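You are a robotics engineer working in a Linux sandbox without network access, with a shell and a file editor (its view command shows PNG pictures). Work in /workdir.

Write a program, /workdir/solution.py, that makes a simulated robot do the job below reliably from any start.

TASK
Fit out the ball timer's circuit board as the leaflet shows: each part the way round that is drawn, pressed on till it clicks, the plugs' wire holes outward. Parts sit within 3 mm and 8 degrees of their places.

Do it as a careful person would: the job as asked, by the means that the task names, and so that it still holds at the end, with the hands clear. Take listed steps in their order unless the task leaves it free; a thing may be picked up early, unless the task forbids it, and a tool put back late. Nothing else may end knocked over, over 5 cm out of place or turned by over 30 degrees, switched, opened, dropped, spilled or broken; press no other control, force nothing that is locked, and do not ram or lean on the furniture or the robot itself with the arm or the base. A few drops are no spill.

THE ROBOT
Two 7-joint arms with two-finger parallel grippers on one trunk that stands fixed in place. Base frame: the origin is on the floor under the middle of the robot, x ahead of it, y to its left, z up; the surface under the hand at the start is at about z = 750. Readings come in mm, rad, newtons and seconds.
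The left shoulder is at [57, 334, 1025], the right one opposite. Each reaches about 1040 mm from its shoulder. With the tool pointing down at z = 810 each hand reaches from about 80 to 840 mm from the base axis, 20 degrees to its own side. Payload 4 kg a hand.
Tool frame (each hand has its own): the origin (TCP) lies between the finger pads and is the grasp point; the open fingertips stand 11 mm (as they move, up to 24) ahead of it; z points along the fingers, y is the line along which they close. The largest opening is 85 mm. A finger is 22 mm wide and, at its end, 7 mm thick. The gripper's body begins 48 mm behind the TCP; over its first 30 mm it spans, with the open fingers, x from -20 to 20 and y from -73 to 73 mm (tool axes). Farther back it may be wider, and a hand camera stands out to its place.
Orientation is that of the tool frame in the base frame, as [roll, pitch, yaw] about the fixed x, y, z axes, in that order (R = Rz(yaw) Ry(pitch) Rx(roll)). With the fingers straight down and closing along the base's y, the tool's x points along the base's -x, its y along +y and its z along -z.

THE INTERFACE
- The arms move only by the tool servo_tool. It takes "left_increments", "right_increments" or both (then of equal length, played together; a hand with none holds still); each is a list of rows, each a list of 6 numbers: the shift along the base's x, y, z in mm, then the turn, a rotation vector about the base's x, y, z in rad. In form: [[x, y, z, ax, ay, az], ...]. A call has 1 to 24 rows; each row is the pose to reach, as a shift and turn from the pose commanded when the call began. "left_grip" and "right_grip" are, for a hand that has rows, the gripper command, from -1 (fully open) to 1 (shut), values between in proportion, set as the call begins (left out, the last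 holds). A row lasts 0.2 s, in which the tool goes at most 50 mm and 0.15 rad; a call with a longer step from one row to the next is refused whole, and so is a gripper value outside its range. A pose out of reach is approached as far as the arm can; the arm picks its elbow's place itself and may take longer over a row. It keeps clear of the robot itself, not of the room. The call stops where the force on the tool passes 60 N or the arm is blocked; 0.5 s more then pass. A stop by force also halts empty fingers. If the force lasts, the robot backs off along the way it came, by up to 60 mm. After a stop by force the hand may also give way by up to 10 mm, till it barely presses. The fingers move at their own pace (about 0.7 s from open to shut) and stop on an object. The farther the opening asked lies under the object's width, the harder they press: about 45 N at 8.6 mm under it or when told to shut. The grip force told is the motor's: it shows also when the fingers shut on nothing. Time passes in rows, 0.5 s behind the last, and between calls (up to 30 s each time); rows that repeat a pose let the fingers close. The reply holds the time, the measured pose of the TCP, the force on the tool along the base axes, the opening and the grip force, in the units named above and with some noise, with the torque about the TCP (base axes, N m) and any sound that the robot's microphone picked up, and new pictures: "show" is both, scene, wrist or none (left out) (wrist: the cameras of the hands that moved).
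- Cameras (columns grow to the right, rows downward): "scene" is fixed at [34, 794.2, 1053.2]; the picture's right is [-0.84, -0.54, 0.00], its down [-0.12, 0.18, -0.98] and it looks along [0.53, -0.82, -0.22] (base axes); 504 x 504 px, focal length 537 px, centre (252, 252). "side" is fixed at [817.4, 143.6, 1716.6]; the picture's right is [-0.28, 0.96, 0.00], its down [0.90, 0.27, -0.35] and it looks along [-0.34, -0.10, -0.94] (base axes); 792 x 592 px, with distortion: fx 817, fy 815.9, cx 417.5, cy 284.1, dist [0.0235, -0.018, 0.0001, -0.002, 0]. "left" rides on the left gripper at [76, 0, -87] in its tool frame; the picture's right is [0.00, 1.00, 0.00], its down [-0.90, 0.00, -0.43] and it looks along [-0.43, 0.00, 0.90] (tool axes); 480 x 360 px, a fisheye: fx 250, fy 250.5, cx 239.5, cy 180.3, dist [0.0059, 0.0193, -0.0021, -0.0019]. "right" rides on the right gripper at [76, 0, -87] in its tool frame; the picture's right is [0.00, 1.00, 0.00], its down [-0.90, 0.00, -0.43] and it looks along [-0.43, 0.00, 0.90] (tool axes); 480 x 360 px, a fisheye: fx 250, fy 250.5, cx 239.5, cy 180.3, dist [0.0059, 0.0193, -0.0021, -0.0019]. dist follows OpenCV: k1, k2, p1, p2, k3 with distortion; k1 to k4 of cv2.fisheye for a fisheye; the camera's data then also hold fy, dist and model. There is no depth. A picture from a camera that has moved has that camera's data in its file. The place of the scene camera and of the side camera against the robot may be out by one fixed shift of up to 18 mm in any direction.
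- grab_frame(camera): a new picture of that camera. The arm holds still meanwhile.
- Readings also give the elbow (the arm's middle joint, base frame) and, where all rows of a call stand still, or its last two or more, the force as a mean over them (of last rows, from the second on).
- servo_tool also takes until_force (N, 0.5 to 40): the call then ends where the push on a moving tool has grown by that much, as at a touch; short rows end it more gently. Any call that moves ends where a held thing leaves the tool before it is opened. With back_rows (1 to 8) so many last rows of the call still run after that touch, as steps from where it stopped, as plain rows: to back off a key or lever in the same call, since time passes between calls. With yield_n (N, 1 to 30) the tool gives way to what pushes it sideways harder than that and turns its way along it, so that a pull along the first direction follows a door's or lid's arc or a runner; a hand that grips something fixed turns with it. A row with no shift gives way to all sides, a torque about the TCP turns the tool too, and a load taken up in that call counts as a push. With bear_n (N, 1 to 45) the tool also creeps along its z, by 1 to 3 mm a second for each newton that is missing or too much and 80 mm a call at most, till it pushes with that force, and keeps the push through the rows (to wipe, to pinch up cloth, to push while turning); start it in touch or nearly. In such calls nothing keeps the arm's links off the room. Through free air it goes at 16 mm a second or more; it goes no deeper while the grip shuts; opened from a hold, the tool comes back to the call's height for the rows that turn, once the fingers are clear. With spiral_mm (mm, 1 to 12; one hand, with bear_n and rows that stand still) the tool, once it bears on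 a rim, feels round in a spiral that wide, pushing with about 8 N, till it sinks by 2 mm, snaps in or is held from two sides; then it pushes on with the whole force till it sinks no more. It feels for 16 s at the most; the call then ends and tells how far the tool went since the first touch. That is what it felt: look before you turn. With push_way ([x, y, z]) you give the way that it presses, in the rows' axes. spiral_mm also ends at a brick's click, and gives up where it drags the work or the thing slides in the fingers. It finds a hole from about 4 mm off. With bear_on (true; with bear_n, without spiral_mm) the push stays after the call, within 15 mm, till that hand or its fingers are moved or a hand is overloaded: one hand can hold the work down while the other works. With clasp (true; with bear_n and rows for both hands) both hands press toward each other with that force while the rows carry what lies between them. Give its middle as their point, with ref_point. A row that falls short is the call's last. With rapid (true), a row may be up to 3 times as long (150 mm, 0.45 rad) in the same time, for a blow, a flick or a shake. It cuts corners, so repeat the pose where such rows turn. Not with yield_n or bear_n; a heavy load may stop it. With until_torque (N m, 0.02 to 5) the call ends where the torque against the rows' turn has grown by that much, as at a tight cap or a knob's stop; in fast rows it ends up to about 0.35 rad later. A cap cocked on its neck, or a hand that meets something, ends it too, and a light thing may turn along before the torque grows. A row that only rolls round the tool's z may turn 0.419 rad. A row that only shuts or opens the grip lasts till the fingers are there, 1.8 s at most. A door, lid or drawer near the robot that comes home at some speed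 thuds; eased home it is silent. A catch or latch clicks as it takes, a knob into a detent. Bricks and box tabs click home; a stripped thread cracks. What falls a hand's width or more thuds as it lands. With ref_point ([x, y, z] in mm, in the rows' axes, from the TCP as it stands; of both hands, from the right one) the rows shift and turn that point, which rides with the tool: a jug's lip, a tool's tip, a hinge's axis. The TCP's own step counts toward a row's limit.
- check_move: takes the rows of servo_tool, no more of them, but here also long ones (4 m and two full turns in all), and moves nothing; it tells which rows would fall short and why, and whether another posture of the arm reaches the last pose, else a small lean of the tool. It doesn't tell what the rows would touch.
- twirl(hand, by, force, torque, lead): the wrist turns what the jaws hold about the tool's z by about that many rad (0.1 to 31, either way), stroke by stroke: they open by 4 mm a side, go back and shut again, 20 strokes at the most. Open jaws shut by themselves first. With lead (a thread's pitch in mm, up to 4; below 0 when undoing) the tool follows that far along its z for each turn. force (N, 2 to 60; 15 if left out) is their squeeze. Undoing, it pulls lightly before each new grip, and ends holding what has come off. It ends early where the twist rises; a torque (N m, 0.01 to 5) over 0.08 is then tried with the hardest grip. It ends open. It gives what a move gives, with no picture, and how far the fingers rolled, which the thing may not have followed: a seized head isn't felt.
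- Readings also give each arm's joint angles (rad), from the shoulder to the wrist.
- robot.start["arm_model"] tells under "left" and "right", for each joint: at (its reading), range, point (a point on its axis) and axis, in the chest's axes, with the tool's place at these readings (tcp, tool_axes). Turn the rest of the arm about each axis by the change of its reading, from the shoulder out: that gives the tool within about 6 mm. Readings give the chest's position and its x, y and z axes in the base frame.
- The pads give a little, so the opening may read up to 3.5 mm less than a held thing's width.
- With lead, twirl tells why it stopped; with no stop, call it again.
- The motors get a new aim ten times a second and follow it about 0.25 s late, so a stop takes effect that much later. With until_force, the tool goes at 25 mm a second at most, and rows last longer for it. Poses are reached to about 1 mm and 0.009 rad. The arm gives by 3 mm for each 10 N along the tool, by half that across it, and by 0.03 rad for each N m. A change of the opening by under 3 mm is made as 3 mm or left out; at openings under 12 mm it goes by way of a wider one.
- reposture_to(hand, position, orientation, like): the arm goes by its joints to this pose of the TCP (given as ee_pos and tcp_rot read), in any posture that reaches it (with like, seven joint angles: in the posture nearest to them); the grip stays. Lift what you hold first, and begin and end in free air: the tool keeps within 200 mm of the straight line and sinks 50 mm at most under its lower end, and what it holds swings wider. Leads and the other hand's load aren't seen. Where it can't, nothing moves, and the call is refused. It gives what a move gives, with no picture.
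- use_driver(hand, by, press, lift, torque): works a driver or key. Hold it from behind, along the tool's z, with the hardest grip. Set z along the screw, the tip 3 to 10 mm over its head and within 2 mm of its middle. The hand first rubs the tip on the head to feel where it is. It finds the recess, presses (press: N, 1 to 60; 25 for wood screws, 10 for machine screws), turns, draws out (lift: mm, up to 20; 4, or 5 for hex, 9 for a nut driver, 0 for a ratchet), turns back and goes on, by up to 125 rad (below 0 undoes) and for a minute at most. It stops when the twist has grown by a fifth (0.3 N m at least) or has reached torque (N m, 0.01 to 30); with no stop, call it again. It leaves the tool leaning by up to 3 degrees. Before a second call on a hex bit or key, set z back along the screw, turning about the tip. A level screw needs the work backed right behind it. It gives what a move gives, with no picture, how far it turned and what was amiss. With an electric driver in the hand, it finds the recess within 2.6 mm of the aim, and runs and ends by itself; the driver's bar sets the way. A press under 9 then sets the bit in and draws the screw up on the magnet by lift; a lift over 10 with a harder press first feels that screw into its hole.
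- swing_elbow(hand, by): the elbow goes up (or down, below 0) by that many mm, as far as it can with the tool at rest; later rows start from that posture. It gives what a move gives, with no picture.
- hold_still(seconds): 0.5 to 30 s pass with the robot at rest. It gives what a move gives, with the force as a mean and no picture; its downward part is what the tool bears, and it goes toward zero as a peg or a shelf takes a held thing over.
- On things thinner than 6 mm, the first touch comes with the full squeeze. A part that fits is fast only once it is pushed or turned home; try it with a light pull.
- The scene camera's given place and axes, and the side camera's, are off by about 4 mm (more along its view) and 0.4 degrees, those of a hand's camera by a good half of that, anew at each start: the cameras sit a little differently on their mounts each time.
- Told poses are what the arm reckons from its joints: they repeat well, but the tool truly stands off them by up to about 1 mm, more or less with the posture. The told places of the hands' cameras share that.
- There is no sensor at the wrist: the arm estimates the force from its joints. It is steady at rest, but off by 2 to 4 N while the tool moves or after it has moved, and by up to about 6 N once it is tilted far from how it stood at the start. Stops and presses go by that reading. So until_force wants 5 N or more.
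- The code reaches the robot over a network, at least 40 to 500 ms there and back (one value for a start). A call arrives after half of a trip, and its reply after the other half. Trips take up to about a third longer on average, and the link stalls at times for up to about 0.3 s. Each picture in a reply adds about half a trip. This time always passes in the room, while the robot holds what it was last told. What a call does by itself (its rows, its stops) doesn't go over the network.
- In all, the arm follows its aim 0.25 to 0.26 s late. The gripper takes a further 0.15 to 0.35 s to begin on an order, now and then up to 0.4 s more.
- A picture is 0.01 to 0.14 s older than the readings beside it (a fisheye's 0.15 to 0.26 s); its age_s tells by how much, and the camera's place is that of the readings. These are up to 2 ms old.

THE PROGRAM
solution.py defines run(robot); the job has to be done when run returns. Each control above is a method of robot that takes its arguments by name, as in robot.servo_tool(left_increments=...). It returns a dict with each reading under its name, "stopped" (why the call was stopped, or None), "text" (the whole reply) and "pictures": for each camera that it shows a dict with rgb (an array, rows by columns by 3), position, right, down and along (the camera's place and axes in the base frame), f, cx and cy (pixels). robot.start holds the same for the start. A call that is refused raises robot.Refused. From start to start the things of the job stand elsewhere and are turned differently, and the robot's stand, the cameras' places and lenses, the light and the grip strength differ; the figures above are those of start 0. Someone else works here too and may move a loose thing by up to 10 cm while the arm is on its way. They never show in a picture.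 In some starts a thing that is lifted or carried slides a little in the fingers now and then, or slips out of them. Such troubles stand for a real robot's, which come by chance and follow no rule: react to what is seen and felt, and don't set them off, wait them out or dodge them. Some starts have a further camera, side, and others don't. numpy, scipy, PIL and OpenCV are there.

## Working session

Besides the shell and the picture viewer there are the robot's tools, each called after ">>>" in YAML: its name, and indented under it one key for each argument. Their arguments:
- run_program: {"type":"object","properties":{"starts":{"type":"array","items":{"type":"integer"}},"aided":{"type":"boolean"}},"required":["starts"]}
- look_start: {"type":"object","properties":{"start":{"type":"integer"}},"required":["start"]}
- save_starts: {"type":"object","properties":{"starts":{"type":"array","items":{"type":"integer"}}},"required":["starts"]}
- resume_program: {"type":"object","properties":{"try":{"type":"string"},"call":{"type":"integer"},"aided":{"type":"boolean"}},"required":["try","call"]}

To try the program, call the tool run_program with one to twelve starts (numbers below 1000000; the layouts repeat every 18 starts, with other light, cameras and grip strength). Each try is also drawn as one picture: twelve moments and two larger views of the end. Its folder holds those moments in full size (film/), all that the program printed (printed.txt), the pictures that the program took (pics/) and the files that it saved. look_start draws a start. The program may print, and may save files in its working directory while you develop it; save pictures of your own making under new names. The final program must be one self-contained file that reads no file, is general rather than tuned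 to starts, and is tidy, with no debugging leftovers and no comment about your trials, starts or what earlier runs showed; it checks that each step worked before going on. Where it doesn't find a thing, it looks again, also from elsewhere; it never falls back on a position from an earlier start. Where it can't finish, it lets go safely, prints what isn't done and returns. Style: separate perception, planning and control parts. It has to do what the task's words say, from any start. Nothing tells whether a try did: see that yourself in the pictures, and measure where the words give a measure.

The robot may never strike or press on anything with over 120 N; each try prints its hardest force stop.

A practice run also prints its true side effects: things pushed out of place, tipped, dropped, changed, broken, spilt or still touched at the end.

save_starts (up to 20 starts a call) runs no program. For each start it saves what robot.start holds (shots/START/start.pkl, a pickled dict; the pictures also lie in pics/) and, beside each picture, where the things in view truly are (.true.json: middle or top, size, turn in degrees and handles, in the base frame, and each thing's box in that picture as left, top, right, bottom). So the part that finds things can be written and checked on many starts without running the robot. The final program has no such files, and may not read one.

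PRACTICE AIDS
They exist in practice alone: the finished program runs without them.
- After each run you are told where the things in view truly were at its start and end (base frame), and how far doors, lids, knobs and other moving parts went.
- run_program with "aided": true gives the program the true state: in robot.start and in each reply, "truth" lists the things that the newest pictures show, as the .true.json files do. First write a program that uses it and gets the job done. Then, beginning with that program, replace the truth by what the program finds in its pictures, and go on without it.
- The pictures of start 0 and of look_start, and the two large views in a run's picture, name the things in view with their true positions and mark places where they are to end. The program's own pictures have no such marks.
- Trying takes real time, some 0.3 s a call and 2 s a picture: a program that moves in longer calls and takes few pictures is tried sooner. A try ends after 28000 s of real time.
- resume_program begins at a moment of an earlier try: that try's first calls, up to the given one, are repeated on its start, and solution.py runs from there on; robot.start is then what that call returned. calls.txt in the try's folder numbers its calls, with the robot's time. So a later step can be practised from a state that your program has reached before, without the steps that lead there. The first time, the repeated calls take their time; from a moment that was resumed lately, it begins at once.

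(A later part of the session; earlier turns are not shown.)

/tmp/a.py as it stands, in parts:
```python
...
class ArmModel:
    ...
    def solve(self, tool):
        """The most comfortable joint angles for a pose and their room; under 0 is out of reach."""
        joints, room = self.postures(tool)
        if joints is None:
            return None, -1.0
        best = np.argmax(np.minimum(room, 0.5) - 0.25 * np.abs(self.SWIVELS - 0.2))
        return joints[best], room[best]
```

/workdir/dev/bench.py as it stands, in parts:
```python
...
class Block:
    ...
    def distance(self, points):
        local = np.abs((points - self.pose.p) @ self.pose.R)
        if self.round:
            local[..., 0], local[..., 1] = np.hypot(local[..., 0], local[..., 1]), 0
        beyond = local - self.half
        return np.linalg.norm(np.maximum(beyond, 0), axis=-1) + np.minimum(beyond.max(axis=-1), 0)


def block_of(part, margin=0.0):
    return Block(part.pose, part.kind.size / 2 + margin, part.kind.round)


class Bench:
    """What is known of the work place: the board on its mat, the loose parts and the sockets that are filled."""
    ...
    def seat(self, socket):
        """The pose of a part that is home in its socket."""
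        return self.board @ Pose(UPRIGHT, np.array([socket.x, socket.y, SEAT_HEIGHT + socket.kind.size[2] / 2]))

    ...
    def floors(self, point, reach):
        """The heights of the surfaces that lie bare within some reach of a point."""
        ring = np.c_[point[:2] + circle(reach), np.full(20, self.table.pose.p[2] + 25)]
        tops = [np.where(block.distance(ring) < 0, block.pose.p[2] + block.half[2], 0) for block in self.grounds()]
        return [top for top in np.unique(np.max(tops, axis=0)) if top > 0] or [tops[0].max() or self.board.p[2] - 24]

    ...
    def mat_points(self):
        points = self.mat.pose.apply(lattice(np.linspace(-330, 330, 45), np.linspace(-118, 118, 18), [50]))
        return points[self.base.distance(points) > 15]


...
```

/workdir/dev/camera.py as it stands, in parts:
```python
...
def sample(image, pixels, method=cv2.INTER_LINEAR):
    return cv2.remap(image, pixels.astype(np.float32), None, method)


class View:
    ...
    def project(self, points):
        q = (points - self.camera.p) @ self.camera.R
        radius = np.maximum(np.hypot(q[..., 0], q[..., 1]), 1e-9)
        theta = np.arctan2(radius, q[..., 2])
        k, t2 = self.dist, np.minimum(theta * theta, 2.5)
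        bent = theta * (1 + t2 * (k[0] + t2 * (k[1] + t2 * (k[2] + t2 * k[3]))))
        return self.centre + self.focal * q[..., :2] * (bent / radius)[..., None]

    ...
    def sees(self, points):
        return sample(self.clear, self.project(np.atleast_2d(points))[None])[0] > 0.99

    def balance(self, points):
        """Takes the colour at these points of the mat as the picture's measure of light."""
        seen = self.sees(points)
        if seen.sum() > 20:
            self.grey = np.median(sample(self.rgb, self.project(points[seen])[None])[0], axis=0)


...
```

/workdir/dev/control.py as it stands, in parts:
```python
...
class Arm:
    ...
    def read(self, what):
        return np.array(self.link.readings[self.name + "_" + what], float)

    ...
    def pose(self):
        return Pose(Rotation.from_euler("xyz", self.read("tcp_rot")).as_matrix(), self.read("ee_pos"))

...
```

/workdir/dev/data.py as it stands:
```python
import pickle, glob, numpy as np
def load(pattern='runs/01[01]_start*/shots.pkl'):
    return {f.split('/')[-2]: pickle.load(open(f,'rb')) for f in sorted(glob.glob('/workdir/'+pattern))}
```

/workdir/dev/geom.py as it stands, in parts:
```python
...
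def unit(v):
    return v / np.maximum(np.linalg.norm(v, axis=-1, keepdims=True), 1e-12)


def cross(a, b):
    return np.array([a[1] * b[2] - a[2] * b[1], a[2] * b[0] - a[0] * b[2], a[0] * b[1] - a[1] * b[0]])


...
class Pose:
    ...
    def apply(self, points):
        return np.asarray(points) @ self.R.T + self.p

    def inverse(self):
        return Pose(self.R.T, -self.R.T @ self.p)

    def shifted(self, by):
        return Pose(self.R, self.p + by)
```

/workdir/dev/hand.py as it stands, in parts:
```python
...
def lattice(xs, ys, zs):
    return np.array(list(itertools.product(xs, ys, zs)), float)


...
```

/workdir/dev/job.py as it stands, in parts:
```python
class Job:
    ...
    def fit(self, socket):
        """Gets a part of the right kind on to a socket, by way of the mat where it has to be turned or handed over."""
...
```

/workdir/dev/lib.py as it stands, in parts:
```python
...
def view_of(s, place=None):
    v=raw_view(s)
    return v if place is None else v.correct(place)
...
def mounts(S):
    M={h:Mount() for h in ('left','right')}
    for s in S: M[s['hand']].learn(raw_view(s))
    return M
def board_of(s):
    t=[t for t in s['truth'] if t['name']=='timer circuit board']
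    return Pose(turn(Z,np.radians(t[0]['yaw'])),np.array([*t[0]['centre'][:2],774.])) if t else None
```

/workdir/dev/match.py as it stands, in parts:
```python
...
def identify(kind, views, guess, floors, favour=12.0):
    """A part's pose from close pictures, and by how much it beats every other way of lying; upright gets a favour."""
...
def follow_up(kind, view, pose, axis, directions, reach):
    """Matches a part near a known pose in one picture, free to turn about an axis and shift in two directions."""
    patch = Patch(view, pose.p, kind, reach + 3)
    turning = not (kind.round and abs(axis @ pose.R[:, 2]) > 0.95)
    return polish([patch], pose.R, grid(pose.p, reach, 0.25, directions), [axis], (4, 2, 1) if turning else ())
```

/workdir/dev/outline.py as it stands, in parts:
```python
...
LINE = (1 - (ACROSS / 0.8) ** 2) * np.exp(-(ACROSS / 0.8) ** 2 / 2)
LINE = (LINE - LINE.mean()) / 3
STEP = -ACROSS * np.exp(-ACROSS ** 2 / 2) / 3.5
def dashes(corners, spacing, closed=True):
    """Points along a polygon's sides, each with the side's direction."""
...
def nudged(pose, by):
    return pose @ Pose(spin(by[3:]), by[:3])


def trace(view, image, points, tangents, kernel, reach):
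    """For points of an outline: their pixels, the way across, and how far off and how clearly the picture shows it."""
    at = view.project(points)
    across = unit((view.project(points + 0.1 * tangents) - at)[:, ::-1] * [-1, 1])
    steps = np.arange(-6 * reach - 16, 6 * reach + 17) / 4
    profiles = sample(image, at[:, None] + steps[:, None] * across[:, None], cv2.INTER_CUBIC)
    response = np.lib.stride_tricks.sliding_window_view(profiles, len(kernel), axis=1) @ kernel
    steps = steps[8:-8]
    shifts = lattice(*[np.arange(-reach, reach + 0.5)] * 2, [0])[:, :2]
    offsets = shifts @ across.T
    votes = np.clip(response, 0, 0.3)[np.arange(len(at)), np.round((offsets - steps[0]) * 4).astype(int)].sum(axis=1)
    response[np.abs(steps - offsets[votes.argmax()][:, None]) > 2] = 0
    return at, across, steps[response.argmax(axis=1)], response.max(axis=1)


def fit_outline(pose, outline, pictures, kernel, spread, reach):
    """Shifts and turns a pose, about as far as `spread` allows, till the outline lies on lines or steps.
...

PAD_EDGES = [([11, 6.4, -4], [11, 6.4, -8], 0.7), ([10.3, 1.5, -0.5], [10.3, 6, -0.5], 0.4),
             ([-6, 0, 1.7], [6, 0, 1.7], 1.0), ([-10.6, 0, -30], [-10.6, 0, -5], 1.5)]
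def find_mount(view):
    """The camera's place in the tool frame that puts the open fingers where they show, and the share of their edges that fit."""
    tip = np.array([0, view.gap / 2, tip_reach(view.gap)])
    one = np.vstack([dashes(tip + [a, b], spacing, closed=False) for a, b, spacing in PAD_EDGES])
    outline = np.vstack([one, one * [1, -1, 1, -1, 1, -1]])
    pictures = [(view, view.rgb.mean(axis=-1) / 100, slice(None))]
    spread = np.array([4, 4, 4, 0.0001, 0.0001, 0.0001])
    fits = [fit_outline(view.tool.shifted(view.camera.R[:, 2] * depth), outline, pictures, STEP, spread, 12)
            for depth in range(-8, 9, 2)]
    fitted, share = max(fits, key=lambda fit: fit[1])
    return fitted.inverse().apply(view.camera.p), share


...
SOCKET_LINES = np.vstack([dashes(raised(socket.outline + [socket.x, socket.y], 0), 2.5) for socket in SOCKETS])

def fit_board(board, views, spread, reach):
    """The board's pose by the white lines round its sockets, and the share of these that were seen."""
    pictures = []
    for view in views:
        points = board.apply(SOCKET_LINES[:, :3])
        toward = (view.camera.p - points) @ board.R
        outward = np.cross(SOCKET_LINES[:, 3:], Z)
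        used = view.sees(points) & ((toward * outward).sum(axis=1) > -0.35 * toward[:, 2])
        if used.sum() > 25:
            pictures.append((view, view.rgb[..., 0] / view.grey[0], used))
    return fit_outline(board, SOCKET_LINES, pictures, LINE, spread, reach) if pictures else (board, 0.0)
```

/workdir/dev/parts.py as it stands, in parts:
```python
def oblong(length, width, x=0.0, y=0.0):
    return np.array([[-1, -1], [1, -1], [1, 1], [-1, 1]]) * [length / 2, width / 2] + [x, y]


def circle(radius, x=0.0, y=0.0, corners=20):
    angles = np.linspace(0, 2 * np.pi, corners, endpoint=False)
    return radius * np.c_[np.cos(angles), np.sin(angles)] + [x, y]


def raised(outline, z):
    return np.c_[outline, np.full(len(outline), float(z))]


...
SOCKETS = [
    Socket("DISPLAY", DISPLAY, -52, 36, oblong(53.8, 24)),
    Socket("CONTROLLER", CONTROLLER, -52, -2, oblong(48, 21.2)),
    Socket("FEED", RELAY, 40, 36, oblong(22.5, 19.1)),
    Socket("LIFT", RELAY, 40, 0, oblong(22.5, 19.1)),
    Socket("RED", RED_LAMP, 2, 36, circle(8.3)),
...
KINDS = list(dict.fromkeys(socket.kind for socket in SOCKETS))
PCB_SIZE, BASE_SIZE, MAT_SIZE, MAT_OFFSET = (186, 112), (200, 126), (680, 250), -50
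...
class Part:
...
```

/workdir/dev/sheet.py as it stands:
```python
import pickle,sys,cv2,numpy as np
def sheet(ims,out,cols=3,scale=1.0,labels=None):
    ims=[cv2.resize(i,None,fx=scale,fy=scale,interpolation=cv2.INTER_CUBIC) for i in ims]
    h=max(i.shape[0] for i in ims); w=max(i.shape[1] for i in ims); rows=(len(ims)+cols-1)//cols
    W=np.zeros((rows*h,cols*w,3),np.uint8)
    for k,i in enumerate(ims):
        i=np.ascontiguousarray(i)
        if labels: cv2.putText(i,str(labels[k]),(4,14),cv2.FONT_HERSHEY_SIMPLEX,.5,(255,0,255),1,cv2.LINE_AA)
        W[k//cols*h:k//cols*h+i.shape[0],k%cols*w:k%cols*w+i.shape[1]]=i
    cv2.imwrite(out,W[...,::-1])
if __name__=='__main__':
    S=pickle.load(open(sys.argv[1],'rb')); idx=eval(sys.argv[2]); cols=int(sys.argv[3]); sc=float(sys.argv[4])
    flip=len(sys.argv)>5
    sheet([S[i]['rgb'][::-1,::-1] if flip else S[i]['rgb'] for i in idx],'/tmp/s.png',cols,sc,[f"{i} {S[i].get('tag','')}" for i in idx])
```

```bash
cd /workdir/dev; cat > /tmp/a5.py <<'EOF'
import sys; sys.path.insert(0,'/workdir/dev')
from lib import *
S=pickle.load(open('/workdir/runs/013_start22/shots.pkl','rb')); M=pickle.load(open('/tmp/mounts.pkl','rb'))['013_start22']
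ims=[]
for k in (51,58,66,70):
    s=S[k]; v=view_of(s,M[s['hand']]); b=board_of(s); v.balance(Bench(b).mat_points())
    f,share=fit_board(Pose(*s['board']),[v],np.array([3,3,.5,.001,.001,.02]),6); print(k,f.p-b.p,share)
    c=cv2.resize(v.rgb.astype(np.uint8)[40:330,40:440],None,fx=1.7,fy=1.7,interpolation=cv2.INTER_CUBIC)
    for p in v.project(f.apply(SOCKET_LINES[:,:3])): cv2.circle(c,(int((p[0]-40+.5)*1.7),int((p[1]-40+.5)*1.7)),1,(255,0,255),-1)
    ims.append(c)
sheet(ims,'/tmp/s.png',2)
EOF
python3 /tmp/a5.py
```

```text
51 [-0.12  0.65  0.21] 0.7676767676767676
58 [-4.36  0.6   0.29] 0.5773195876288659
66 [0.13 0.29 0.06] 0.7321428571428571
70 [0.25 1.07 0.38] 0.8909090909090909
```

View /tmp/s.png

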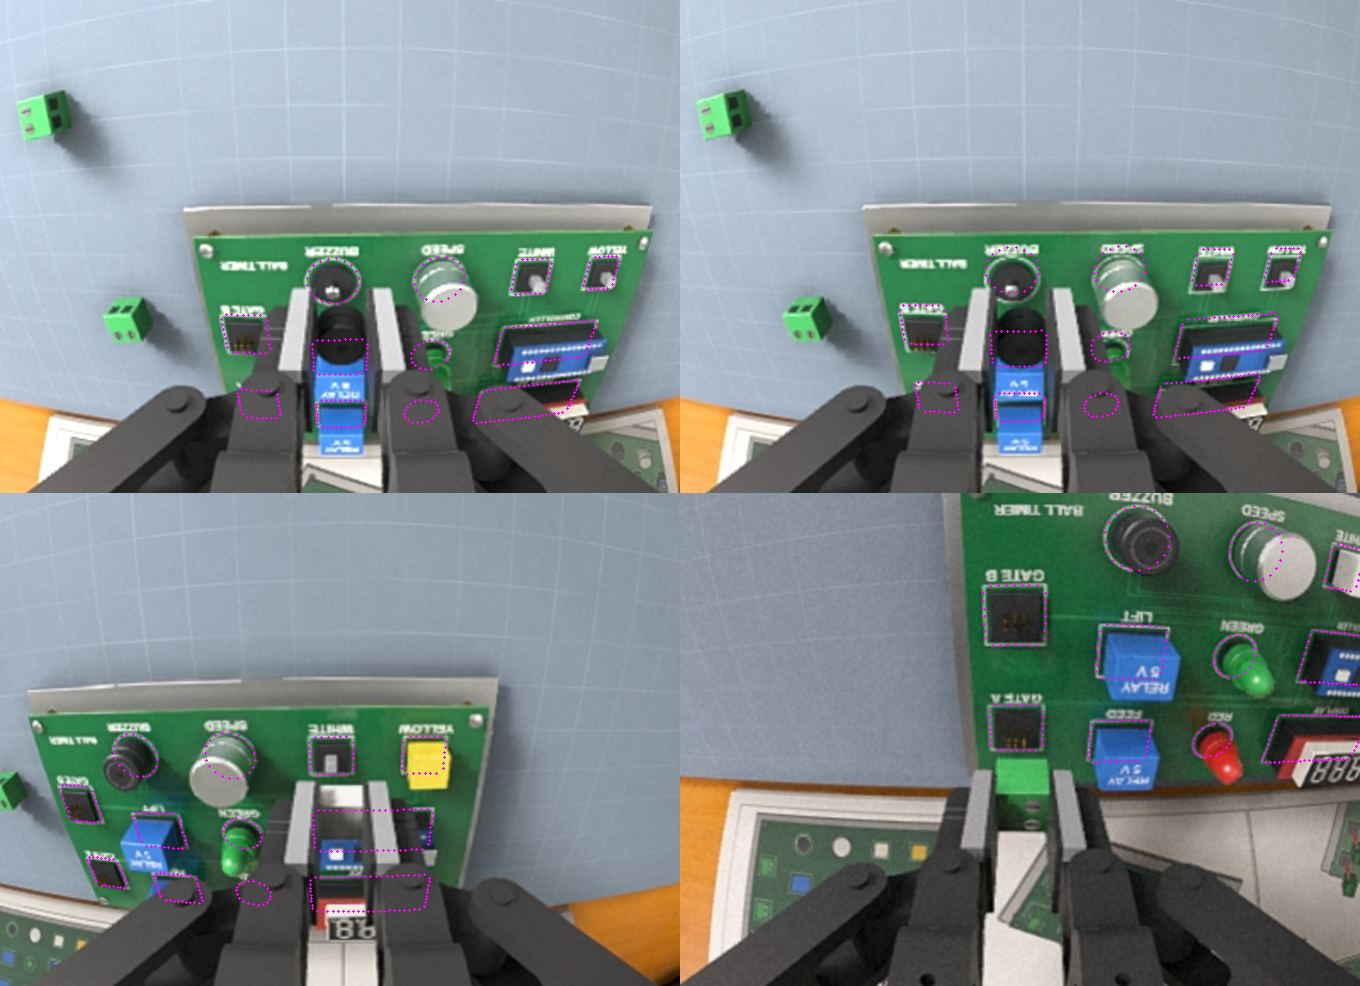

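```bash
cd /workdir/dev; python3 - <<'EOF'
s=open('outline.py').read()
a=s.index('def fit_board')
s=s[:a]+'''def fit_board(board, views, blocks, reach):
    """The board's pose by the white lines round its sockets that no block hides, and the share of these that were seen."""
    points, pictures = board.apply(SOCKET_LINES[:, :3]), []
    for view in views:
        toward = view.camera.p - points
        facing = (toward @ board.R * np.cross(SOCKET_LINES[:, 3:], Z)).sum(axis=1) > -0.35 * toward[:, 2]
        rays = points + np.arange(1, 45, 3)[:, None, None] * toward / toward[:, 2:]
        hidden = np.any([block.distance(rays).min(axis=0) < 0.5 for block in blocks], axis=0)
        used = view.sees(points) & facing & ~hidden
        if used.sum() > 25:
            pictures.append((view, view.rgb[..., 0] / view.grey[0], used))
    if not pictures:
        return board, 0.0
    spread = np.array([5, 5, 4 if len(pictures) > 1 else 0.3, 0.0001, 0.0001, 0.03])
    fits = [fit_outline(nudged(board, [0, 0, 0, 0, 0, yaw]), SOCKET_LINES, pictures, LINE, spread, reach) for yaw in (0, -0.04, 0.04)]
    return max(fits, key=lambda fit: fit[1])
'''
s=s.replace("np.clip(response, 0, 0.3)[","np.clip(response, 0, CLIP)[")
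s="CLIP = 0.12\n"+s
open('outline.py','w').write(s)
EOF
cat > /tmp/a6.py <<'EOF'
import sys; sys.path.insert(0,'/workdir/dev')
import lib
from lib import *
M=pickle.load(open('/tmp/mounts.pkl','rb')); rng=np.random.default_rng(0)
KN={k.name:k for k in KINDS}
cases=[]
for name,S in load('runs/01[23]_*/shots.pkl').items():
  for k,s in enumerate(S):
    if s['tag']=='seat' and 'expect' in s and not (name=='012_start1' and k>80):
        v=view_of(s,M[name][s['hand']]); b=board_of(s); B=Bench(b); v.balance(B.mat_points())
        held=Part(KN[s['kind']],Pose(*s['expect']))
        n=int(np.argmin([np.linalg.norm(B.seat(q).p[:2]-held.pose.p[:2]) for q in SOCKETS]))
        blocks=[block_of(Part(q.kind,B.seat(q))) for q in SOCKETS[:n]]+[block_of(held,1)]
        cases.append((name,k,v,b,blocks,held,s))
print(len(cases))
for clip in (0.3,0.15,0.1,0.06):
  lib.CLIP=clip; E=[];t=time.time()
  for name,k,v,b,blocks,held,s in cases:
    for rep in range(3):
        g=nudged(b,np.r_[rng.uniform(-3,3,2),0,0,0,rng.uniform(-.04,.04)])
        f,share=fit_board(g,[v],blocks,10)
        at=b.inverse().apply(held.pose.p)*[1,1,0]
        E.append([np.linalg.norm((f.apply(at)-b.apply(at))[:2]),share])
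  E=np.array(E); bad=E[:,0]>2
  print(clip,'bad',bad.sum(),'of',len(E),'bad shares',np.sort(E[bad,1]),'good err',np.percentile(E[~bad,0],[50,90,100]),'good shares',np.percentile(E[~bad,1],[0,10,50]),round((time.time()-t)/len(E),2),'s')
EOF
python3 /tmp/a6.py
```

```text
54
0.3 bad 13 of 162 bad shares [0.55 0.57 0.6  0.61 0.62 0.62 0.64 0.67 0.68 0.68 0.68 0.71 0.74] good err [0.76 1.55 1.9 ] good shares [0.62 0.81 0.93] 0.02 s
0.15 bad 13 of 162 bad shares [0.54 0.58 0.61 0.61 0.61 0.66 0.68 0.71 0.71 0.72 0.73 0.77 0.87] good err [0.74 1.49 1.96] good shares [0.59 0.79 0.94] 0.02 s
0.1 bad 15 of 162 bad shares [0.55 0.6  0.6  0.62 0.63 0.64 0.65 0.66 0.68 0.68 0.7  0.71 0.72 0.77 0.95] good err [0.8  1.53 1.83] good shares [0.66 0.79 0.92] 0.02 s
0.06 bad 12 of 162 bad shares [0.58 0.6  0.62 0.64 0.67 0.68 0.68 0.69 0.7  0.71 0.76 0.77] good err [0.83 1.54 1.84] good shares [0.57 0.81 0.93] 0.02 s
```

```bash
cd /workdir/dev; python3 - <<'EOF'
s=open('outline.py').read()
s=s.replace('''    fits = [fit_outline(nudged(board, [0, 0, 0, 0, 0, yaw]), SOCKET_LINES, pictures, LINE, spread, reach) for yaw in (0, -0.04, 0.04)]
    return max(fits, key=lambda fit: fit[1])''','''    guesses = [nudged(board, [x, y, 0, 0, 0, yaw]) for x, y, yaw in lattice((0, -4, 4), (0, -4, 4), (0, -0.04, 0.04))]
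    best, _ = max((fit_outline(guess, SOCKET_LINES, pictures, LINE, spread, reach) for guess in guesses), key=lambda fit: fit[1])
    return fit_outline(best, SOCKET_LINES, pictures, LINE, spread, 2)''')
open('outline.py','w').write(s)
EOF
sed -i 's/for clip in (0.3,0.15,0.1,0.06):/for clip,reach in ((0.3,4),(0.15,4),(0.15,6)):/; s/blocks,10)/blocks,reach)/; s/rng.uniform(-3,3,2)/rng.uniform(-5,5,2)/' /tmp/a6.py; cat >> /tmp/a6.py <<'EOF'
    
for name,k,v,b,blocks,held,s in cases:
    f,share=fit_board(b,[v],blocks,4); at=b.inverse().apply(held.pose.p)*[1,1,0]
    tool=v.tool; kind=held.kind
    across = unit(cross(tool.R[:, 1], held.pose.p - v.camera.p))
    m=follow_up(kind,v,held.pose,tool.R[:,1],(across,tool.R[:,1]),6)
    m0=follow_up(kind,v,held.pose,Z,(across,tool.R[:,1]),0) 
    T=min([t for t in s['truth'] if t['name'].split()[0] in kind.name],key=lambda t:np.linalg.norm(held.pose.p-t['centre']))
    hx=unit(cross(tool.R[:,1],Z)); A=np.array([hx,tool.R[:,1],Z])
    print(name[4:],k,kind.name[:7],'board',np.round(A@(f.apply(at)-b.apply(at)),1)[:2],'kin',np.round(A@(held.pose.p-T['centre']),1),'cam',np.round(A@(m.pose.p-T['centre']),1),f'{m0.score:.0f}>{m.score:.0f}',T['tilt'])
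EOF
python3 /tmp/a6.py | sed -E 's/ +/ /g; s/\[ /[/g; s/\. / /g; s/\.\]/]/g'
```

```text
54
0.3 bad 8 of 162 bad shares [0.61 0.61 0.65 0.65 0.67 0.68 0.69 0.79] good err [0.75 1.58 1.93] good shares [0.68 0.8 0.92] 0.1 s
0.15 bad 10 of 162 bad shares [0.49 0.67 0.68 0.69 0.69 0.7 0.7 0.72 0.75 0.89] good err [0.72 1.53 1.93] good shares [0.66 0.79 0.93] 0.1 s
0.15 bad 11 of 162 bad shares [0.64 0.64 0.65 0.69 0.69 0.69 0.7 0.74 0.74 0.78 0.91] good err [0.76 1.52 1.99] good shares [0.7 0.8 0.92] 0.13 s
start0 10 display board [-0.3 -0.1] kin [1.1 -0.6 -0.6] cam [0.1 -0.3 -1.4] 365>552 1
start0 14 control board [0.4 1.5] kin [-1 1.6 -0.9] cam [-0.3 1.9 -0.5] 457>573 0
start0 18 relay board [0.5 -0.8] kin [-0.3 -0.6 -0.5] cam [-0.5 -0.9 -0.6] 160>165 1
start0 22 relay board [0.6 1.6] kin [0.7 1.1 -1.8] cam [0.7 1.8 -1.8] 239>241 0
start0 32 red lam board [-0.6 -1 ] kin [1.4 0 -3.3] cam [1.4 0 -3.3] 111>118 1
start0 39 green l board [0.4 1.2] kin [0.3 0.6 -1.5] cam [0.5 0.8 -1.4] 128>139 3
start0 43 speed k board [0 -0.5] kin [2.6 -0 -2.3] cam [2 0.2 -2.8] 132>163 0
start0 51 buzzer board [-1.9 1.1] kin [0.7 0.1 -1.8] cam [0.1 0.1 -2.2] 124>131 1
start0 55 yellow board [-3.3 1.2] kin [1.3 -0.1 -0.7] cam [0.5 0.6 -1.9] 58>84 1
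start0 62 white b board [-0.6 1.6] kin [0.7 0.4 0.6] cam [-1.1 0.2 -0.7] -6>42 0
start0 66 termina board [0.8 -0.6] kin [3.8 -0.5 -2.4] cam [2.6 -0.7 -3.3] 112>190 0
start0 70 termina board [-1.1 1.3] kin [0.3 0.4 -1.3] cam [0.3 0.6 -1.3] 177>177 1
start1 13 display board [-0 0.1] kin [-0.3 0 0.1] cam [-0.7 -0.7 -0.1] 586>689 1
start1 17 control board [-0.5 -0.3] kin [-1.6 0.5 -0.9] cam [-0.4 0.5 0 ] 351>571 0
start1 21 relay board [-0.2 0.1] kin [-0.3 -0 -1.1] cam [0.1 0.7 -0.8] 207>221 1
start1 25 relay board [-0.5 -0.4] kin [-0.5 -0 -1.3] cam [-0.9 -0.3 -1.6] 191>210 1
start1 38 red lam board [-0.1 -0.5] kin [-0.8 -0.4 -2 ] cam [-0.5 0.3 -1.6] 141>151 5
start1 48 green l board [-0.4 0.6] kin [-0.3 0.1 -1.9] cam [0.3 0.4 -1.5] 102>123 4
start1 52 speed k board [-0.3 0.2] kin [-1.9 -0.5 0.4] cam [-1.7 -1 0.5] 73>91 1
start1 56 buzzer board [0 0] kin [0.1 -0.3 -1.2] cam [0.1 -0.6 -1.2] 134>158 1
start1 60 yellow board [-0.6 0 ] kin [-0.1 0 -0.2] cam [-0.3 0.3 -0.4] 97>99 0
start1 64 white b board [-0.1 -0.4] kin [0.5 0.4 -0.6] cam [-0.5 -0.1 -1.4] 16>53 0
start1 68 termina board [-1.1 0.2] kin [-1.2 -0.2 -0.7] cam [-1.6 0.3 -1 ] 150>166 0
start1 72 termina board [-0.3 0.1] kin [-0 0.2 -0.6] cam [0.4 0.2 -0.3] 148>152 1
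start1 76 termina board [-0.1 0.5] kin [-0.3 0.4 -2 ] cam [0.1 0.4 -1.7] 145>149 1
start1 80 termina board [-0.1 1.2] kin [-0.5 0.1 -0.4] cam [-0.3 0.4 -0.2] 138>144 0
start22 10 display board [-0.1 0.2] kin [-0.6 -0.4 0.7] cam [-1 -1.1 0.5] 670>819 0
start22 14 control board [0.3 0.7] kin [1.1 1.1 -0.8] cam [1 1.1 -0.9] 543>571 1
start22 18 control board [0.3 -0.1] kin [0.5 -0.1 0.4] cam [0.5 -0.1 0.4] 595>607 0
start22 22 relay board [0.1 -1.4] kin [-0.6 -0.8 -0.9] cam [-0.1 -1.3 -0.7] 200>227 0
start22 26 relay board [0.1 -1.2] kin [0.5 -1.1 -0.2] cam [0.2 -1.4 -0.3] 211>218 1
start22 33 red lam board [-0.1 0.2] kin [-0.8 -0.7 1.6] cam [-1.3 -0.4 1.4] 116>129 1
start22 43 green l board [0.1 1.4] kin [-1.8 1.3 1.4] cam [-2.5 2.3 0.7] 106>127 4
start22 47 speed k board [0.2 -0.6] kin [0.5 0.9 -0.1] cam [0.3 0.4 -0.3] 180>203 0
start22 51 buzzer board [-0.3 1 ] kin [-0.3 0.5 1.5] cam [-1.6 -0 0.4] 116>135 1
start22 58 buzzer board [-0.8 0.6] kin [-1.4 0.5 0.7] cam [-1.9 0.3 0.2] 138>142 0
start22 62 yellow board [0.7 -0.2] kin [-0 -0.2 2.2] cam [-1 0 1.4] 46>89 1
start22 66 white b board [-0.1 -0 ] kin [-0.7 0.7 1.3] cam [-1.3 0.4 0.8] 27>54 0
start22 70 termina board [0.8 1.3] kin [0.3 0.3 0.4] cam [-0.4 0.3 -0.3] 154>184 1
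start22 74 termina board [0.7 -0.6] kin [1 0 -0.5] cam [0.1 1 -1 ] 137>152 0
start22 78 termina board [-0.9 0.2] kin [-0.1 -0.3 0.1] cam [-1.1 -1 -0.6] 123>168 1
start39 10 display board [-0.1 0.6] kin [0.4 0.9 0 ] cam [0.2 0.4 -0 ] 733>772 0
start39 14 control board [-0.1 0.2] kin [-1.3 0 -1.3] cam [0.5 0.3 -1.4] 329>541 0
start39 18 relay board [0.3 0.2] kin [0.1 0.5 -0.7] cam [0.4 0.2 -0.7] 168>179 1
start39 22 relay board [-0.2 -0.2] kin [0.8 0.4 -2 ] cam [0 0.7 -2.1] 166>191 0
start39 32 red lam board [0.4 -0.7] kin [0.1 -0.8 -1.5] cam [0.4 -0.3 -0.9] 129>153 4
start39 42 green l board [1.6 0.8] kin [-0.5 0.8 1.3] cam [-0.5 1.1 1.3] 68>75 0
start39 46 speed k board [1.3 0.7] kin [0.9 0.8 0.6] cam [-0.3 1 0.1] 70>132 1
start39 50 buzzer board [-1.2 -0.4] kin [-2.3 -0.8 0.5] cam [-2.1 -0.5 0.7] 100>111 1
start39 56 buzzer board [-2.2 0 ] kin [-0.8 -0.7 -0.3] cam [-1 0 -0.5] 101>126 1
start39 61 yellow board [0.8 0 ] kin [1.4 0.4 -0.7] cam [0.5 1.2 -1.1] 47>78 2
start39 65 white b board [-0.7 -0.4] kin [1.9 -0.5 -0.1] cam [-0.1 -0.8 -2 ] 18>104 1
start39 72 termina board [-0.9 -0.1] kin [-0.3 -0.7 -0.4] cam [-0.5 -0.7 -0.8] 166>182 0
start39 79 termina board [-0.6 -0.2] kin [-1.8 -0.5 -3.3] cam [-5.3 -1.5 -8.3] 115>187 1
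```

```bash
cd /workdir/dev; sed -n '1,/^print(len(cases))/p' /tmp/a6.py > /tmp/cases.py; cat > /tmp/a7.py <<'EOF'
exec(open('/tmp/cases.py').read())
lib.CLIP=.3
ims=[]
for name,k,v,b,blocks,held,s in cases:
    if (name[4:],k) in (('start0',55),('start0',51),('start39',56),('start39',42)):
        f,share=fit_board(b,[v],blocks,4); print(name,k,f.p-b.p,share)
        c=cv2.resize(v.rgb.astype(np.uint8)[70:270,100:380],None,fx=2.5,fy=2.5,interpolation=cv2.INTER_CUBIC)
        for P,col in((f,(255,0,255)),(b,(0,255,255))):
          for p in v.project(P.apply(SOCKET_LINES[:,:3])): cv2.circle(c,(int((p[0]-100+.5)*2.5),int((p[1]-70+.5)*2.5)),1,col,-1)
        ims.append(c)
sheet(ims,'/tmp/s.png',2)
EOF
python3 /tmp/a7.py
```

```text
54
012_start0 51 [-2.08  1.32 -0.12] 0.6233766233766234
012_start0 55 [-4.51  0.57 -0.35] 0.6991150442477876
013_start39 42 [-1.58 -0.83 -0.75] 0.7956204379562044
013_start39 56 [-4.02  0.08 -0.7 ] 0.6019417475728155
```

View /tmp/s.png

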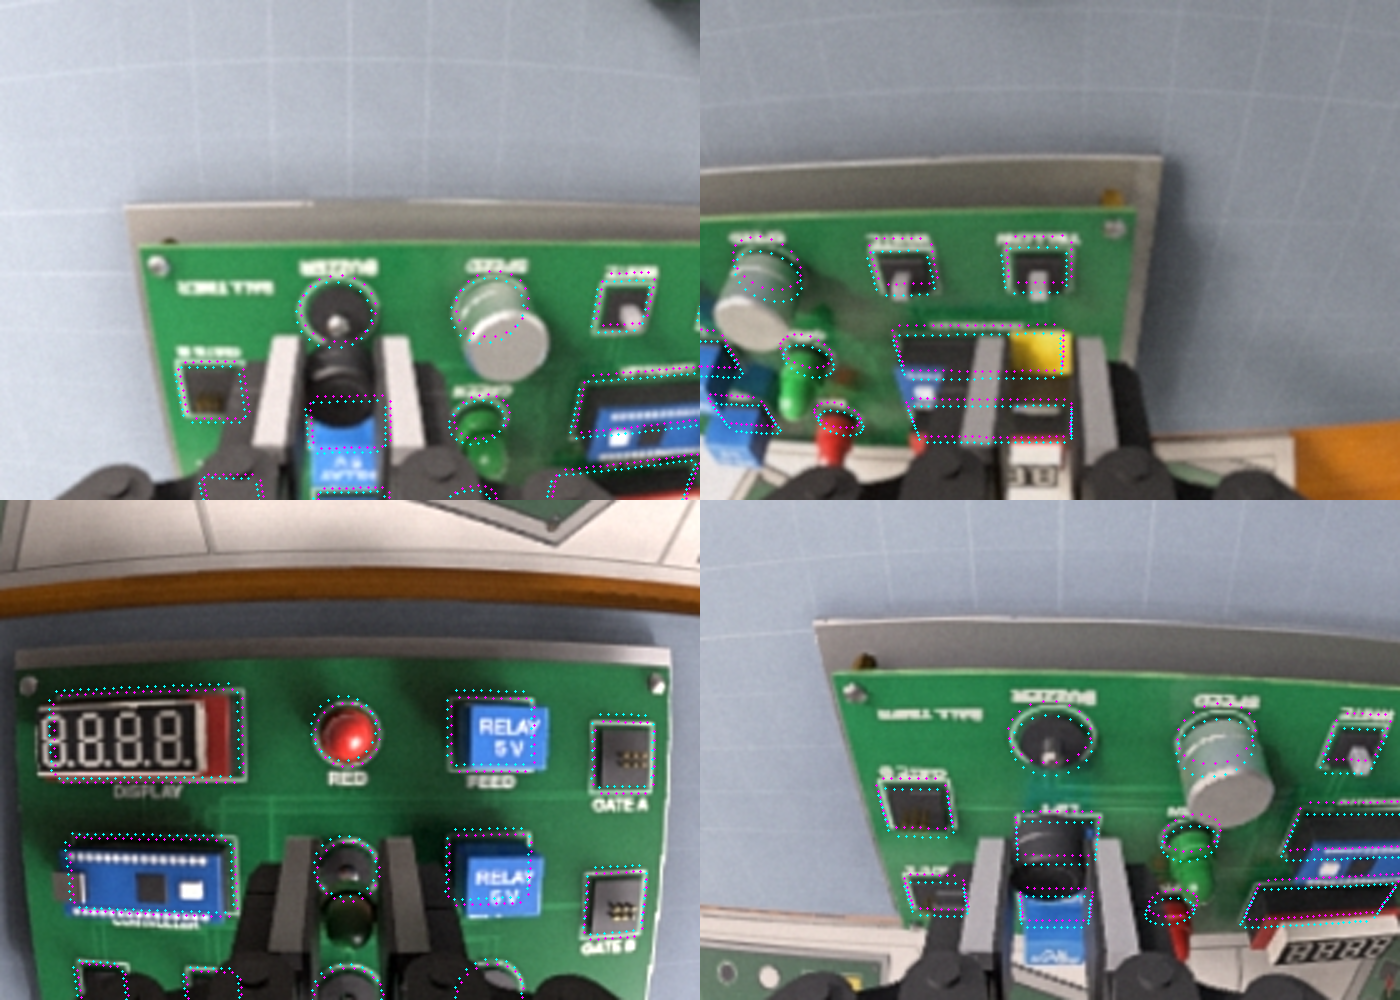

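```bash
cd /workdir/dev; python3 - <<'EOF'
s=open('outline.py').read()
s=s.replace("CLIP = 0.12\n","")
a=s.index('def trace'); b=s.index('PAD_EDGES =')
s=s[:a]+'''def trace(view, layers, pose, reach):
    """For the points of outlines: the way across them in the picture, and how far off and how clearly it shows them."""
    steps = np.arange(-6 * reach - 16, 6 * reach + 17) / 4
    across, response = [], []
    for image, kernel, outline in layers:
        at, on = (view.project(pose.apply(outline[:, :3] + ahead * outline[:, 3:])) for ahead in (0, 0.1))
        across.append(unit((on - at)[:, ::-1] * [-1, 1]))
        profiles = sample(image, at[:, None] + steps[:, None] * across[-1][:, None], cv2.INTER_CUBIC)
        response.append(np.lib.stride_tricks.sliding_window_view(profiles, len(kernel), axis=1) @ kernel)
    across, response, steps = np.vstack(across), np.vstack(response), steps[8:-8]
    offsets = lattice(*[np.arange(-reach, reach + 0.5)] * 2, [0])[:, :2] @ across.T
    votes = np.clip(response, 0, 0.3)[np.arange(len(across)), np.round((offsets - steps[0]) * 4).astype(int)].sum(axis=1)
    response[np.abs(steps - offsets[votes.argmax()][:, None]) > 2] = 0
    return across, steps[response.argmax(axis=1)], response.max(axis=1)


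def fit_outline(pose, pictures, spread, reach):
    """Shifts and turns a pose, about as far as `spread` allows, till its outlines lie on lines or steps.

    `pictures` holds each view with its layers, (image, kernel, outline). Also gives the share of points that agree."""
    total, share = np.zeros(6), 0.0
    for width in (reach, 3, 2, 1):
        slopes, offsets, found = [], [], []
        for view, layers in pictures:
            across, offset, strength = trace(view, layers, pose, width)
            points = np.vstack([outline[:, :3] for _, _, outline in layers])
            moved = np.array([view.project(nudged(pose, by).apply(points)) for by in 1e-4 * np.eye(7, 6)])
            slopes.append(((moved[:6] - moved[6]) * across).sum(axis=-1).T * 1e4 * spread)
            offsets.append(offset)
            found.append(strength > 0.08)
        slopes, offsets, found = np.vstack(slopes), np.hstack(offsets), np.hstack(found)
        weights = found * 1.0
        for _ in range(5):
            step = np.linalg.solve(slopes.T * weights @ slopes + np.eye(6), slopes.T * weights @ offsets - total)
            misses = offsets - slopes @ step
            weights = found / (1 + (misses / 0.5) ** 2)
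        pose, total, share = nudged(pose, step * spread), total + step, np.mean(found & (np.abs(misses) < 1))
    return pose, share


'''+s[b:]
s=s.replace('''    pictures = [(view, view.rgb.mean(axis=-1) / 100, slice(None))]
''','''    pictures = [(view, [(view.rgb.mean(axis=-1) / 100, STEP, outline)])]
''').replace('''    fits = [fit_outline(view.tool.shifted(view.camera.R[:, 2] * depth), outline, pictures, STEP, spread, 12)
            for depth in range(-8, 9, 2)]''','''    fits = [fit_outline(view.tool.shifted(view.camera.R[:, 2] * depth), pictures, spread, 12) for depth in range(-8, 9, 2)]''')
a=s.index('def fit_board')
s=s[:a].rstrip()+'''
PCB_EDGE = dashes(raised(oblong(*PCB_SIZE), -0.8), 2.5)


def in_sight(view, pose, outline, blocks):
    """Which points of an outline show in a picture, hidden neither by the hand nor by a block."""
    points = pose.apply(outline[:, :3])
    toward = view.camera.p - points
    rays = points + np.arange(1, 45, 3)[:, None, None] * toward / toward[:, 2:]
    return view.sees(points) & np.all([block.distance(rays).min(axis=0) > 0.5 for block in blocks], axis=0)


def fit_board(board, views, blocks, reach=4):
    """The board's pose by its edge and the white lines round its sockets, and the share of these that were seen."""
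    pictures = []
    for view in views:
        toward = board.inverse().apply(view.camera.p) - SOCKET_LINES[:, :3]
        lines = SOCKET_LINES[(toward * np.cross(SOCKET_LINES[:, 3:], Z)).sum(axis=1) > -0.35 * toward[:, 2]]
        lines, edge = (outline[in_sight(view, board, outline, blocks)] for outline in (lines, PCB_EDGE))
        red, green, _ = np.moveaxis(view.rgb / view.grey, -1, 0)
        if len(lines) > 25 and len(edge) > 0:
            pictures.append((view, [(red, LINE, lines), (1.5 * (red - green), STEP, edge)]))
    if not pictures:
        return board, 0.0
    spread = np.array([5, 5, 4 if len(pictures) > 1 else 0.3, 0.0001, 0.0001, 0.03])
    guesses = [nudged(board, [x, y, 0, 0, 0, yaw]) for x, y, yaw in lattice((0, -4, 4), (0, -4, 4), (0, -0.04, 0.04))]
    best, _ = max((fit_outline(guess, pictures, spread, reach) for guess in guesses), key=lambda fit: fit[1])
    return fit_outline(best, pictures, spread, 2)
'''
open('outline.py','w').write(s)
EOF
cat > /tmp/a8.py <<'EOF'
exec(open('/tmp/cases.py').read())
def test(label):
  E=[];t=time.time()
  for name,k,v,b,blocks,held,s in cases:
    at=b.inverse().apply(held.pose.p)*[1,1,0]; F=[]
    for rep in range(3):
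        g=nudged(b,np.r_[rng.uniform(-5,5,2),0,0,0,rng.uniform(-.04,.04)])
        f,share=fit_board(g,[v],blocks); F.append(f.apply(at)[:2])
        E.append([np.linalg.norm((f.apply(at)-b.apply(at))[:2]),share,k])
  E=np.array(E); bad=E[:,0]>2
  print(label,'bad',bad.sum(),'of',len(E),'bad',E[bad].round(2).tolist(),'good err',np.percentile(E[~bad,0],[50,90,100]),'good shares',np.percentile(E[~bad,1],[0,10,50]),round((time.time()-t)/len(E),2),'s')
test('edge')
# residuals of the four PCB sides after a fit by lines only
R={}
for name,k,v,b,blocks,held,s in cases:
    f,share=fit_board(b,[v],blocks)
    edge=PCB_EDGE[in_sight(v,f,PCB_EDGE,blocks)]; red,green,_=np.moveaxis(v.rgb/v.grey,-1,0)
    ac,off,st=trace(v,[(1.5*(red-green),STEP,edge)],f,0)
    for d in ((1,0),(0,1),(-1,0),(0,-1)):
        m=(edge[:,3:5]@d>.9)
        if m.sum()>10: R.setdefault(d,[]).append([np.median(off[m]),np.median(st[m])])
for d,r in R.items(): print(d,len(r),np.percentile(r,[10,50,90],axis=0).T)
EOF
python3 /tmp/a8.py
```

```text
54
edge bad 22 of 162 bad [[2.13, 0.24, 51.0], [3.48, 0.29, 55.0], [3.51, 0.28, 55.0], [3.6, 0.3, 55.0], [2.32, 0.3, 70.0], [12.25, 0.27, 64.0], [4.11, 0.33, 68.0], [12.21, 0.35, 33.0], [11.12, 0.37, 33.0], [11.72, 0.43, 51.0], [4.77, 0.28, 58.0], [4.74, 0.26, 58.0], [4.81, 0.29, 58.0], [11.52, 0.43, 66.0], [6.38, 0.32, 66.0], [11.5, 0.45, 66.0], [8.15, 0.46, 74.0], [8.16, 0.47, 74.0], [9.37, 0.48, 74.0], [2.68, 0.21, 56.0], [3.82, 0.26, 56.0], [3.58, 0.25, 56.0]] good err [0.74 1.58 1.82] good shares [0.24 0.35 0.46] 0.18 s
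(1, 0) 50 [[-2.    2.    2.  ]
 [-0.16 -0.1   0.11]]
(-1, 0) 37 [[-2.    2.    2.  ]
 [-0.16 -0.08 -0.04]]
(0, -1) 42 [[-2.   -2.    2.  ]
 [-0.12 -0.06 -0.01]]
(0, 1) 46 [[-2.   -1.88  2.  ]
 [-0.15 -0.06  0.06]]
```

```bash
cd /workdir/dev; sed -i 's/1.5 \* (red - green)/1.5 * (green - red)/' outline.py; sed -i 's/1.5\*(red-green)/1.5*(green-red)/' /tmp/a8.py; python3 /tmp/a8.py
```

```text
54
edge bad 0 of 162 bad [] good err [0.68 1.62 1.89] good shares [0.7  0.85 0.92] 0.19 s
(1, 0) 50 [[-0.25  0.    0.28]
 [ 0.27  0.37  0.47]]
(-1, 0) 36 [[-0.25  0.    0.25]
 [ 0.18  0.29  0.39]]
(0, -1) 42 [[0.   0.19 0.5 ]
 [0.14 0.28 0.37]]
(0, 1) 46 [[-0.25  0.    0.5 ]
 [ 0.08  0.4   0.51]]
```

```bash
cd /workdir/dev; cat > /tmp/a9.py <<'EOF'
import sys; sys.path.insert(0,'/workdir/dev')
from lib import *
for name,S in load('runs/01[23]_*/shots.pkl').items():
    H={}
    for k,s in enumerate(S):
        for t in s['truth']:
            if 'foot_top_z' in t and 774<t['foot_top_z'][0]<779 and t['size'][0]<60: H.setdefault(t['name'][:9],[]).append(t['tilt'])
    print(name,{n:(v[0],v[-1]) for n,v in H.items()})
EOF
python3 /tmp/a9.py; grep -E "left the tool|slid" /workdir/runs/01[23]*/log.txt | cut -c1-220; head -5 /workdir/runs/013_start22/calls.txt | cut -c1-200; ls /workdir/runs/013_start22/
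```

```text
012_start0 {'display m': (2, 1), 'controlle': (2, 1), 'relay': (1, 0), 'red lamp': (1, 0), 'green lam': (1, 0), 'speed kno': (0, 0), 'buzzer': (1, 0), 'yellow bu': (1, 0), 'white but': (0, 0), 'terminal ': (0, 0)}
012_start1 {'display m': (0, 0), 'controlle': (0, 0), 'relay': (0, 0), 'red lamp': (1, 0), 'green lam': (1, 0), 'speed kno': (0, 0), 'buzzer': (2, 0), 'yellow bu': (0, 0), 'white but': (0, 0), 'terminal ': (1, 2)}
013_start22 {'display m': (2, 0), 'controlle': (2, 1), 'relay': (0, 0), 'red lamp': (2, 0), 'green lam': (5, 1), 'speed kno': (1, 0), 'buzzer': (0, 0), 'yellow bu': (0, 0), 'white but': (0, 0), 'terminal ': (0, 0)}
013_start39 {'display m': (0, 0), 'controlle': (1, 0), 'relay': (0, 0), 'red lamp': (1, 0), 'green lam': (1, 0), 'speed kno': (1, 0), 'buzzer': (2, 1), 'yellow bu': (1, 0), 'white but': (0, 0), 'terminal ': (0, 0)}
/workdir/runs/012_start0/log.txt:839    >  stopped in row 5 (left hand): the held thing left the tool; the commanded pose is now the measured one []
1 4.9 s servo_tool
2 9.8 s servo_tool
3 12.3 s servo_tool
4 17.2 s servo_tool
5 22.1 s servo_tool
calls.txt
film
film.png
log.txt
pics
printed.txt
shots.pkl
solution.py
```

```bash
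cd /workdir/dev; cat > /tmp/b1.py <<'EOF'
import sys; sys.path.insert(0,'/workdir/dev')
from lib import *
M=pickle.load(open('/tmp/mounts.pkl','rb')); KN={k.name:k for k in KINDS}
R=[]
for name,S in load('runs/01[23]_*/shots.pkl').items():
  for k,s in enumerate(S):
    if s['tag']=='pick' and 'expect' in s and not (name=='012_start1' and k>75):
        j=k-1
        while S[j]['tag']=='inspect': j-=1
        b=board_of([x for x in S[:7] if board_of(x)][0]); B=Bench(b); kind=KN[s['kind']]
        V=[view_of(x,M[name][x['hand']]) for x in S[j+1:j+3]+[s]]
        for v in V: v.balance(B.mat_points())
        e=Pose(*s['expect']); T=min([t for t in s['truth'] if t['name'].split()[0] in kind.name],key=lambda t:np.linalg.norm(e.p-t['centre']))
        p=identify(kind,V[:2],e.p,B.floors(e.p,15))
        m=follow_up(kind,V[2],p.pose,Z,(X,Y),6)
        tool=V[2].tool; hx=unit(cross(tool.R[:,1],Z)); A=np.array([hx,tool.R[:,1],Z])
        c=np.array(T['centre']); c[2]=T['foot_top_z'][0]+kind.size[2]/2 if T['tilt']==0 else c[2]
        R.append((kind.name,T['tilt'],*(A@(p.pose.p-c)),*(A@(m.pose.p-c))[:2],p.margin))
for n in sorted({(r[0],r[1]>45) for r in R}):
    E=np.array([r[2:] for r in R if (r[0],r[1]>45)==n]); print(n,len(E),'ident mean',E[:,:3].mean(0),'std',E[:,:3].std(0),'pick mean',E[:,3:5].mean(0),'std',E[:,3:5].std(0),'margin',E[:,5].min().round())
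EOF
python3 /tmp/b1.py
```

```text
('buzzer', False) 6 ident mean [-0.07 -0.06  0.33] std [0.54 0.31 0.37] pick mean [-1.11 -0.23] std [1.16 0.26] margin 23.0
('controller', False) 5 ident mean [-0.02 -0.52 -0.15] std [0.48 0.45 0.41] pick mean [-0.08 -0.66] std [0.39 0.27] margin inf
('display', False) 5 ident mean [-0.17 -0.49  0.15] std [0.41 0.31 0.25] pick mean [-0.4  -0.31] std [0.41 0.61] margin inf
('green lamp', False) 4 ident mean [-0.17  0.08  0.12] std [0.2  0.76 0.45] pick mean [-0.87 -0.13] std [0.64 0.72] margin 89.0
('green lamp', True) 7 ident mean [ 0.25  0.06 -0.41] std [0.68 0.4  0.22] pick mean [-0.37  0.38] std [0.68 0.65] margin 77.0
('red lamp', False) 4 ident mean [-0.33 -0.23 -0.31] std [0.39 0.52 0.54] pick mean [-0.63  0.27] std [0.5  0.26] margin 85.0
('red lamp', True) 8 ident mean [ 0.23  0.36 -0.53] std [0.69 0.43 0.27] pick mean [-0.35  0.23] std [0.6  0.65] margin 71.0
('relay', False) 8 ident mean [ 0.41  0.25 -0.69] std [0.43 0.33 0.24] pick mean [0.07 0.12] std [0.5  0.42] margin 62.0
('speed knob', False) 4 ident mean [ 0.   -0.62 -0.19] std [0.18 0.28 0.27] pick mean [-0.59 -0.61] std [0.41 0.36] margin 24.0
('terminal plug', False) 12 ident mean [-0.11 -0.06 -0.46] std [0.5  0.48 0.47] pick mean [-0.15  0.01] std [0.6  0.36] margin 59.0
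('white button cap', False) 5 ident mean [-0.06 -0.28 -0.3 ] std [0.66 0.71 0.43] pick mean [-0.14 -0.03] std [0.86 0.65] margin 24.0
('yellow button cap', False) 4 ident mean [-0.11 -0.35  0.12] std [0.41 0.67 0.28] pick mean [-0.89 -0.3 ] std [0.53 0.24] margin 22.0
```

```bash
cd /workdir/dev; python3 - <<'EOF'
from lib import *
S=pickle.load(open('/workdir/runs/013_start39/shots.pkl','rb')); T=pickle.load(open('/workdir/runs/013_start22/shots.pkl','rb'))
sheet([S[10]['rgb'][20:260,60:420],T[10]['rgb'][20:260,60:420]],'/tmp/s.png',2,2.0)
import json,glob
rows={}
for f in glob.glob('/workdir/shots/*/pics/*.true.json'):
    st=int(f.split('/')[3]); J=json.load(open(f)); J=J if isinstance(J,list) else J.get('things',J)
    for t in J:
        if 'size' in t and 'centre' in t: rows.setdefault(st,{})[t['name']]=t
for st in sorted(rows):
    r=rows[st]; b=r.get('timer circuit board') or r.get('grey work board')
    if not b: continue
    bx,by=b['centre'][0]+(50 if 'timer circuit board' not in r else 0),b['centre'][1]
    print(st,[(n[:10],int(by-t['centre'][1]),int(t['centre'][0]-bx),[int(v) for v in t['size']],int(t['yaw'])) for n,t in r.items() if not any(w in n for w in('lamp','relay','module','cap','plug','knob','buzzer','board','leaflet'))])
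EOF
```

```text
0 [('craft stic', 410, 105, [114, 10, 2], -78)]
1 []
2 []
5 []
6 []
7 []
8 []
9 []
10 []
13 []
14 []
15 []
16 []
17 []
```

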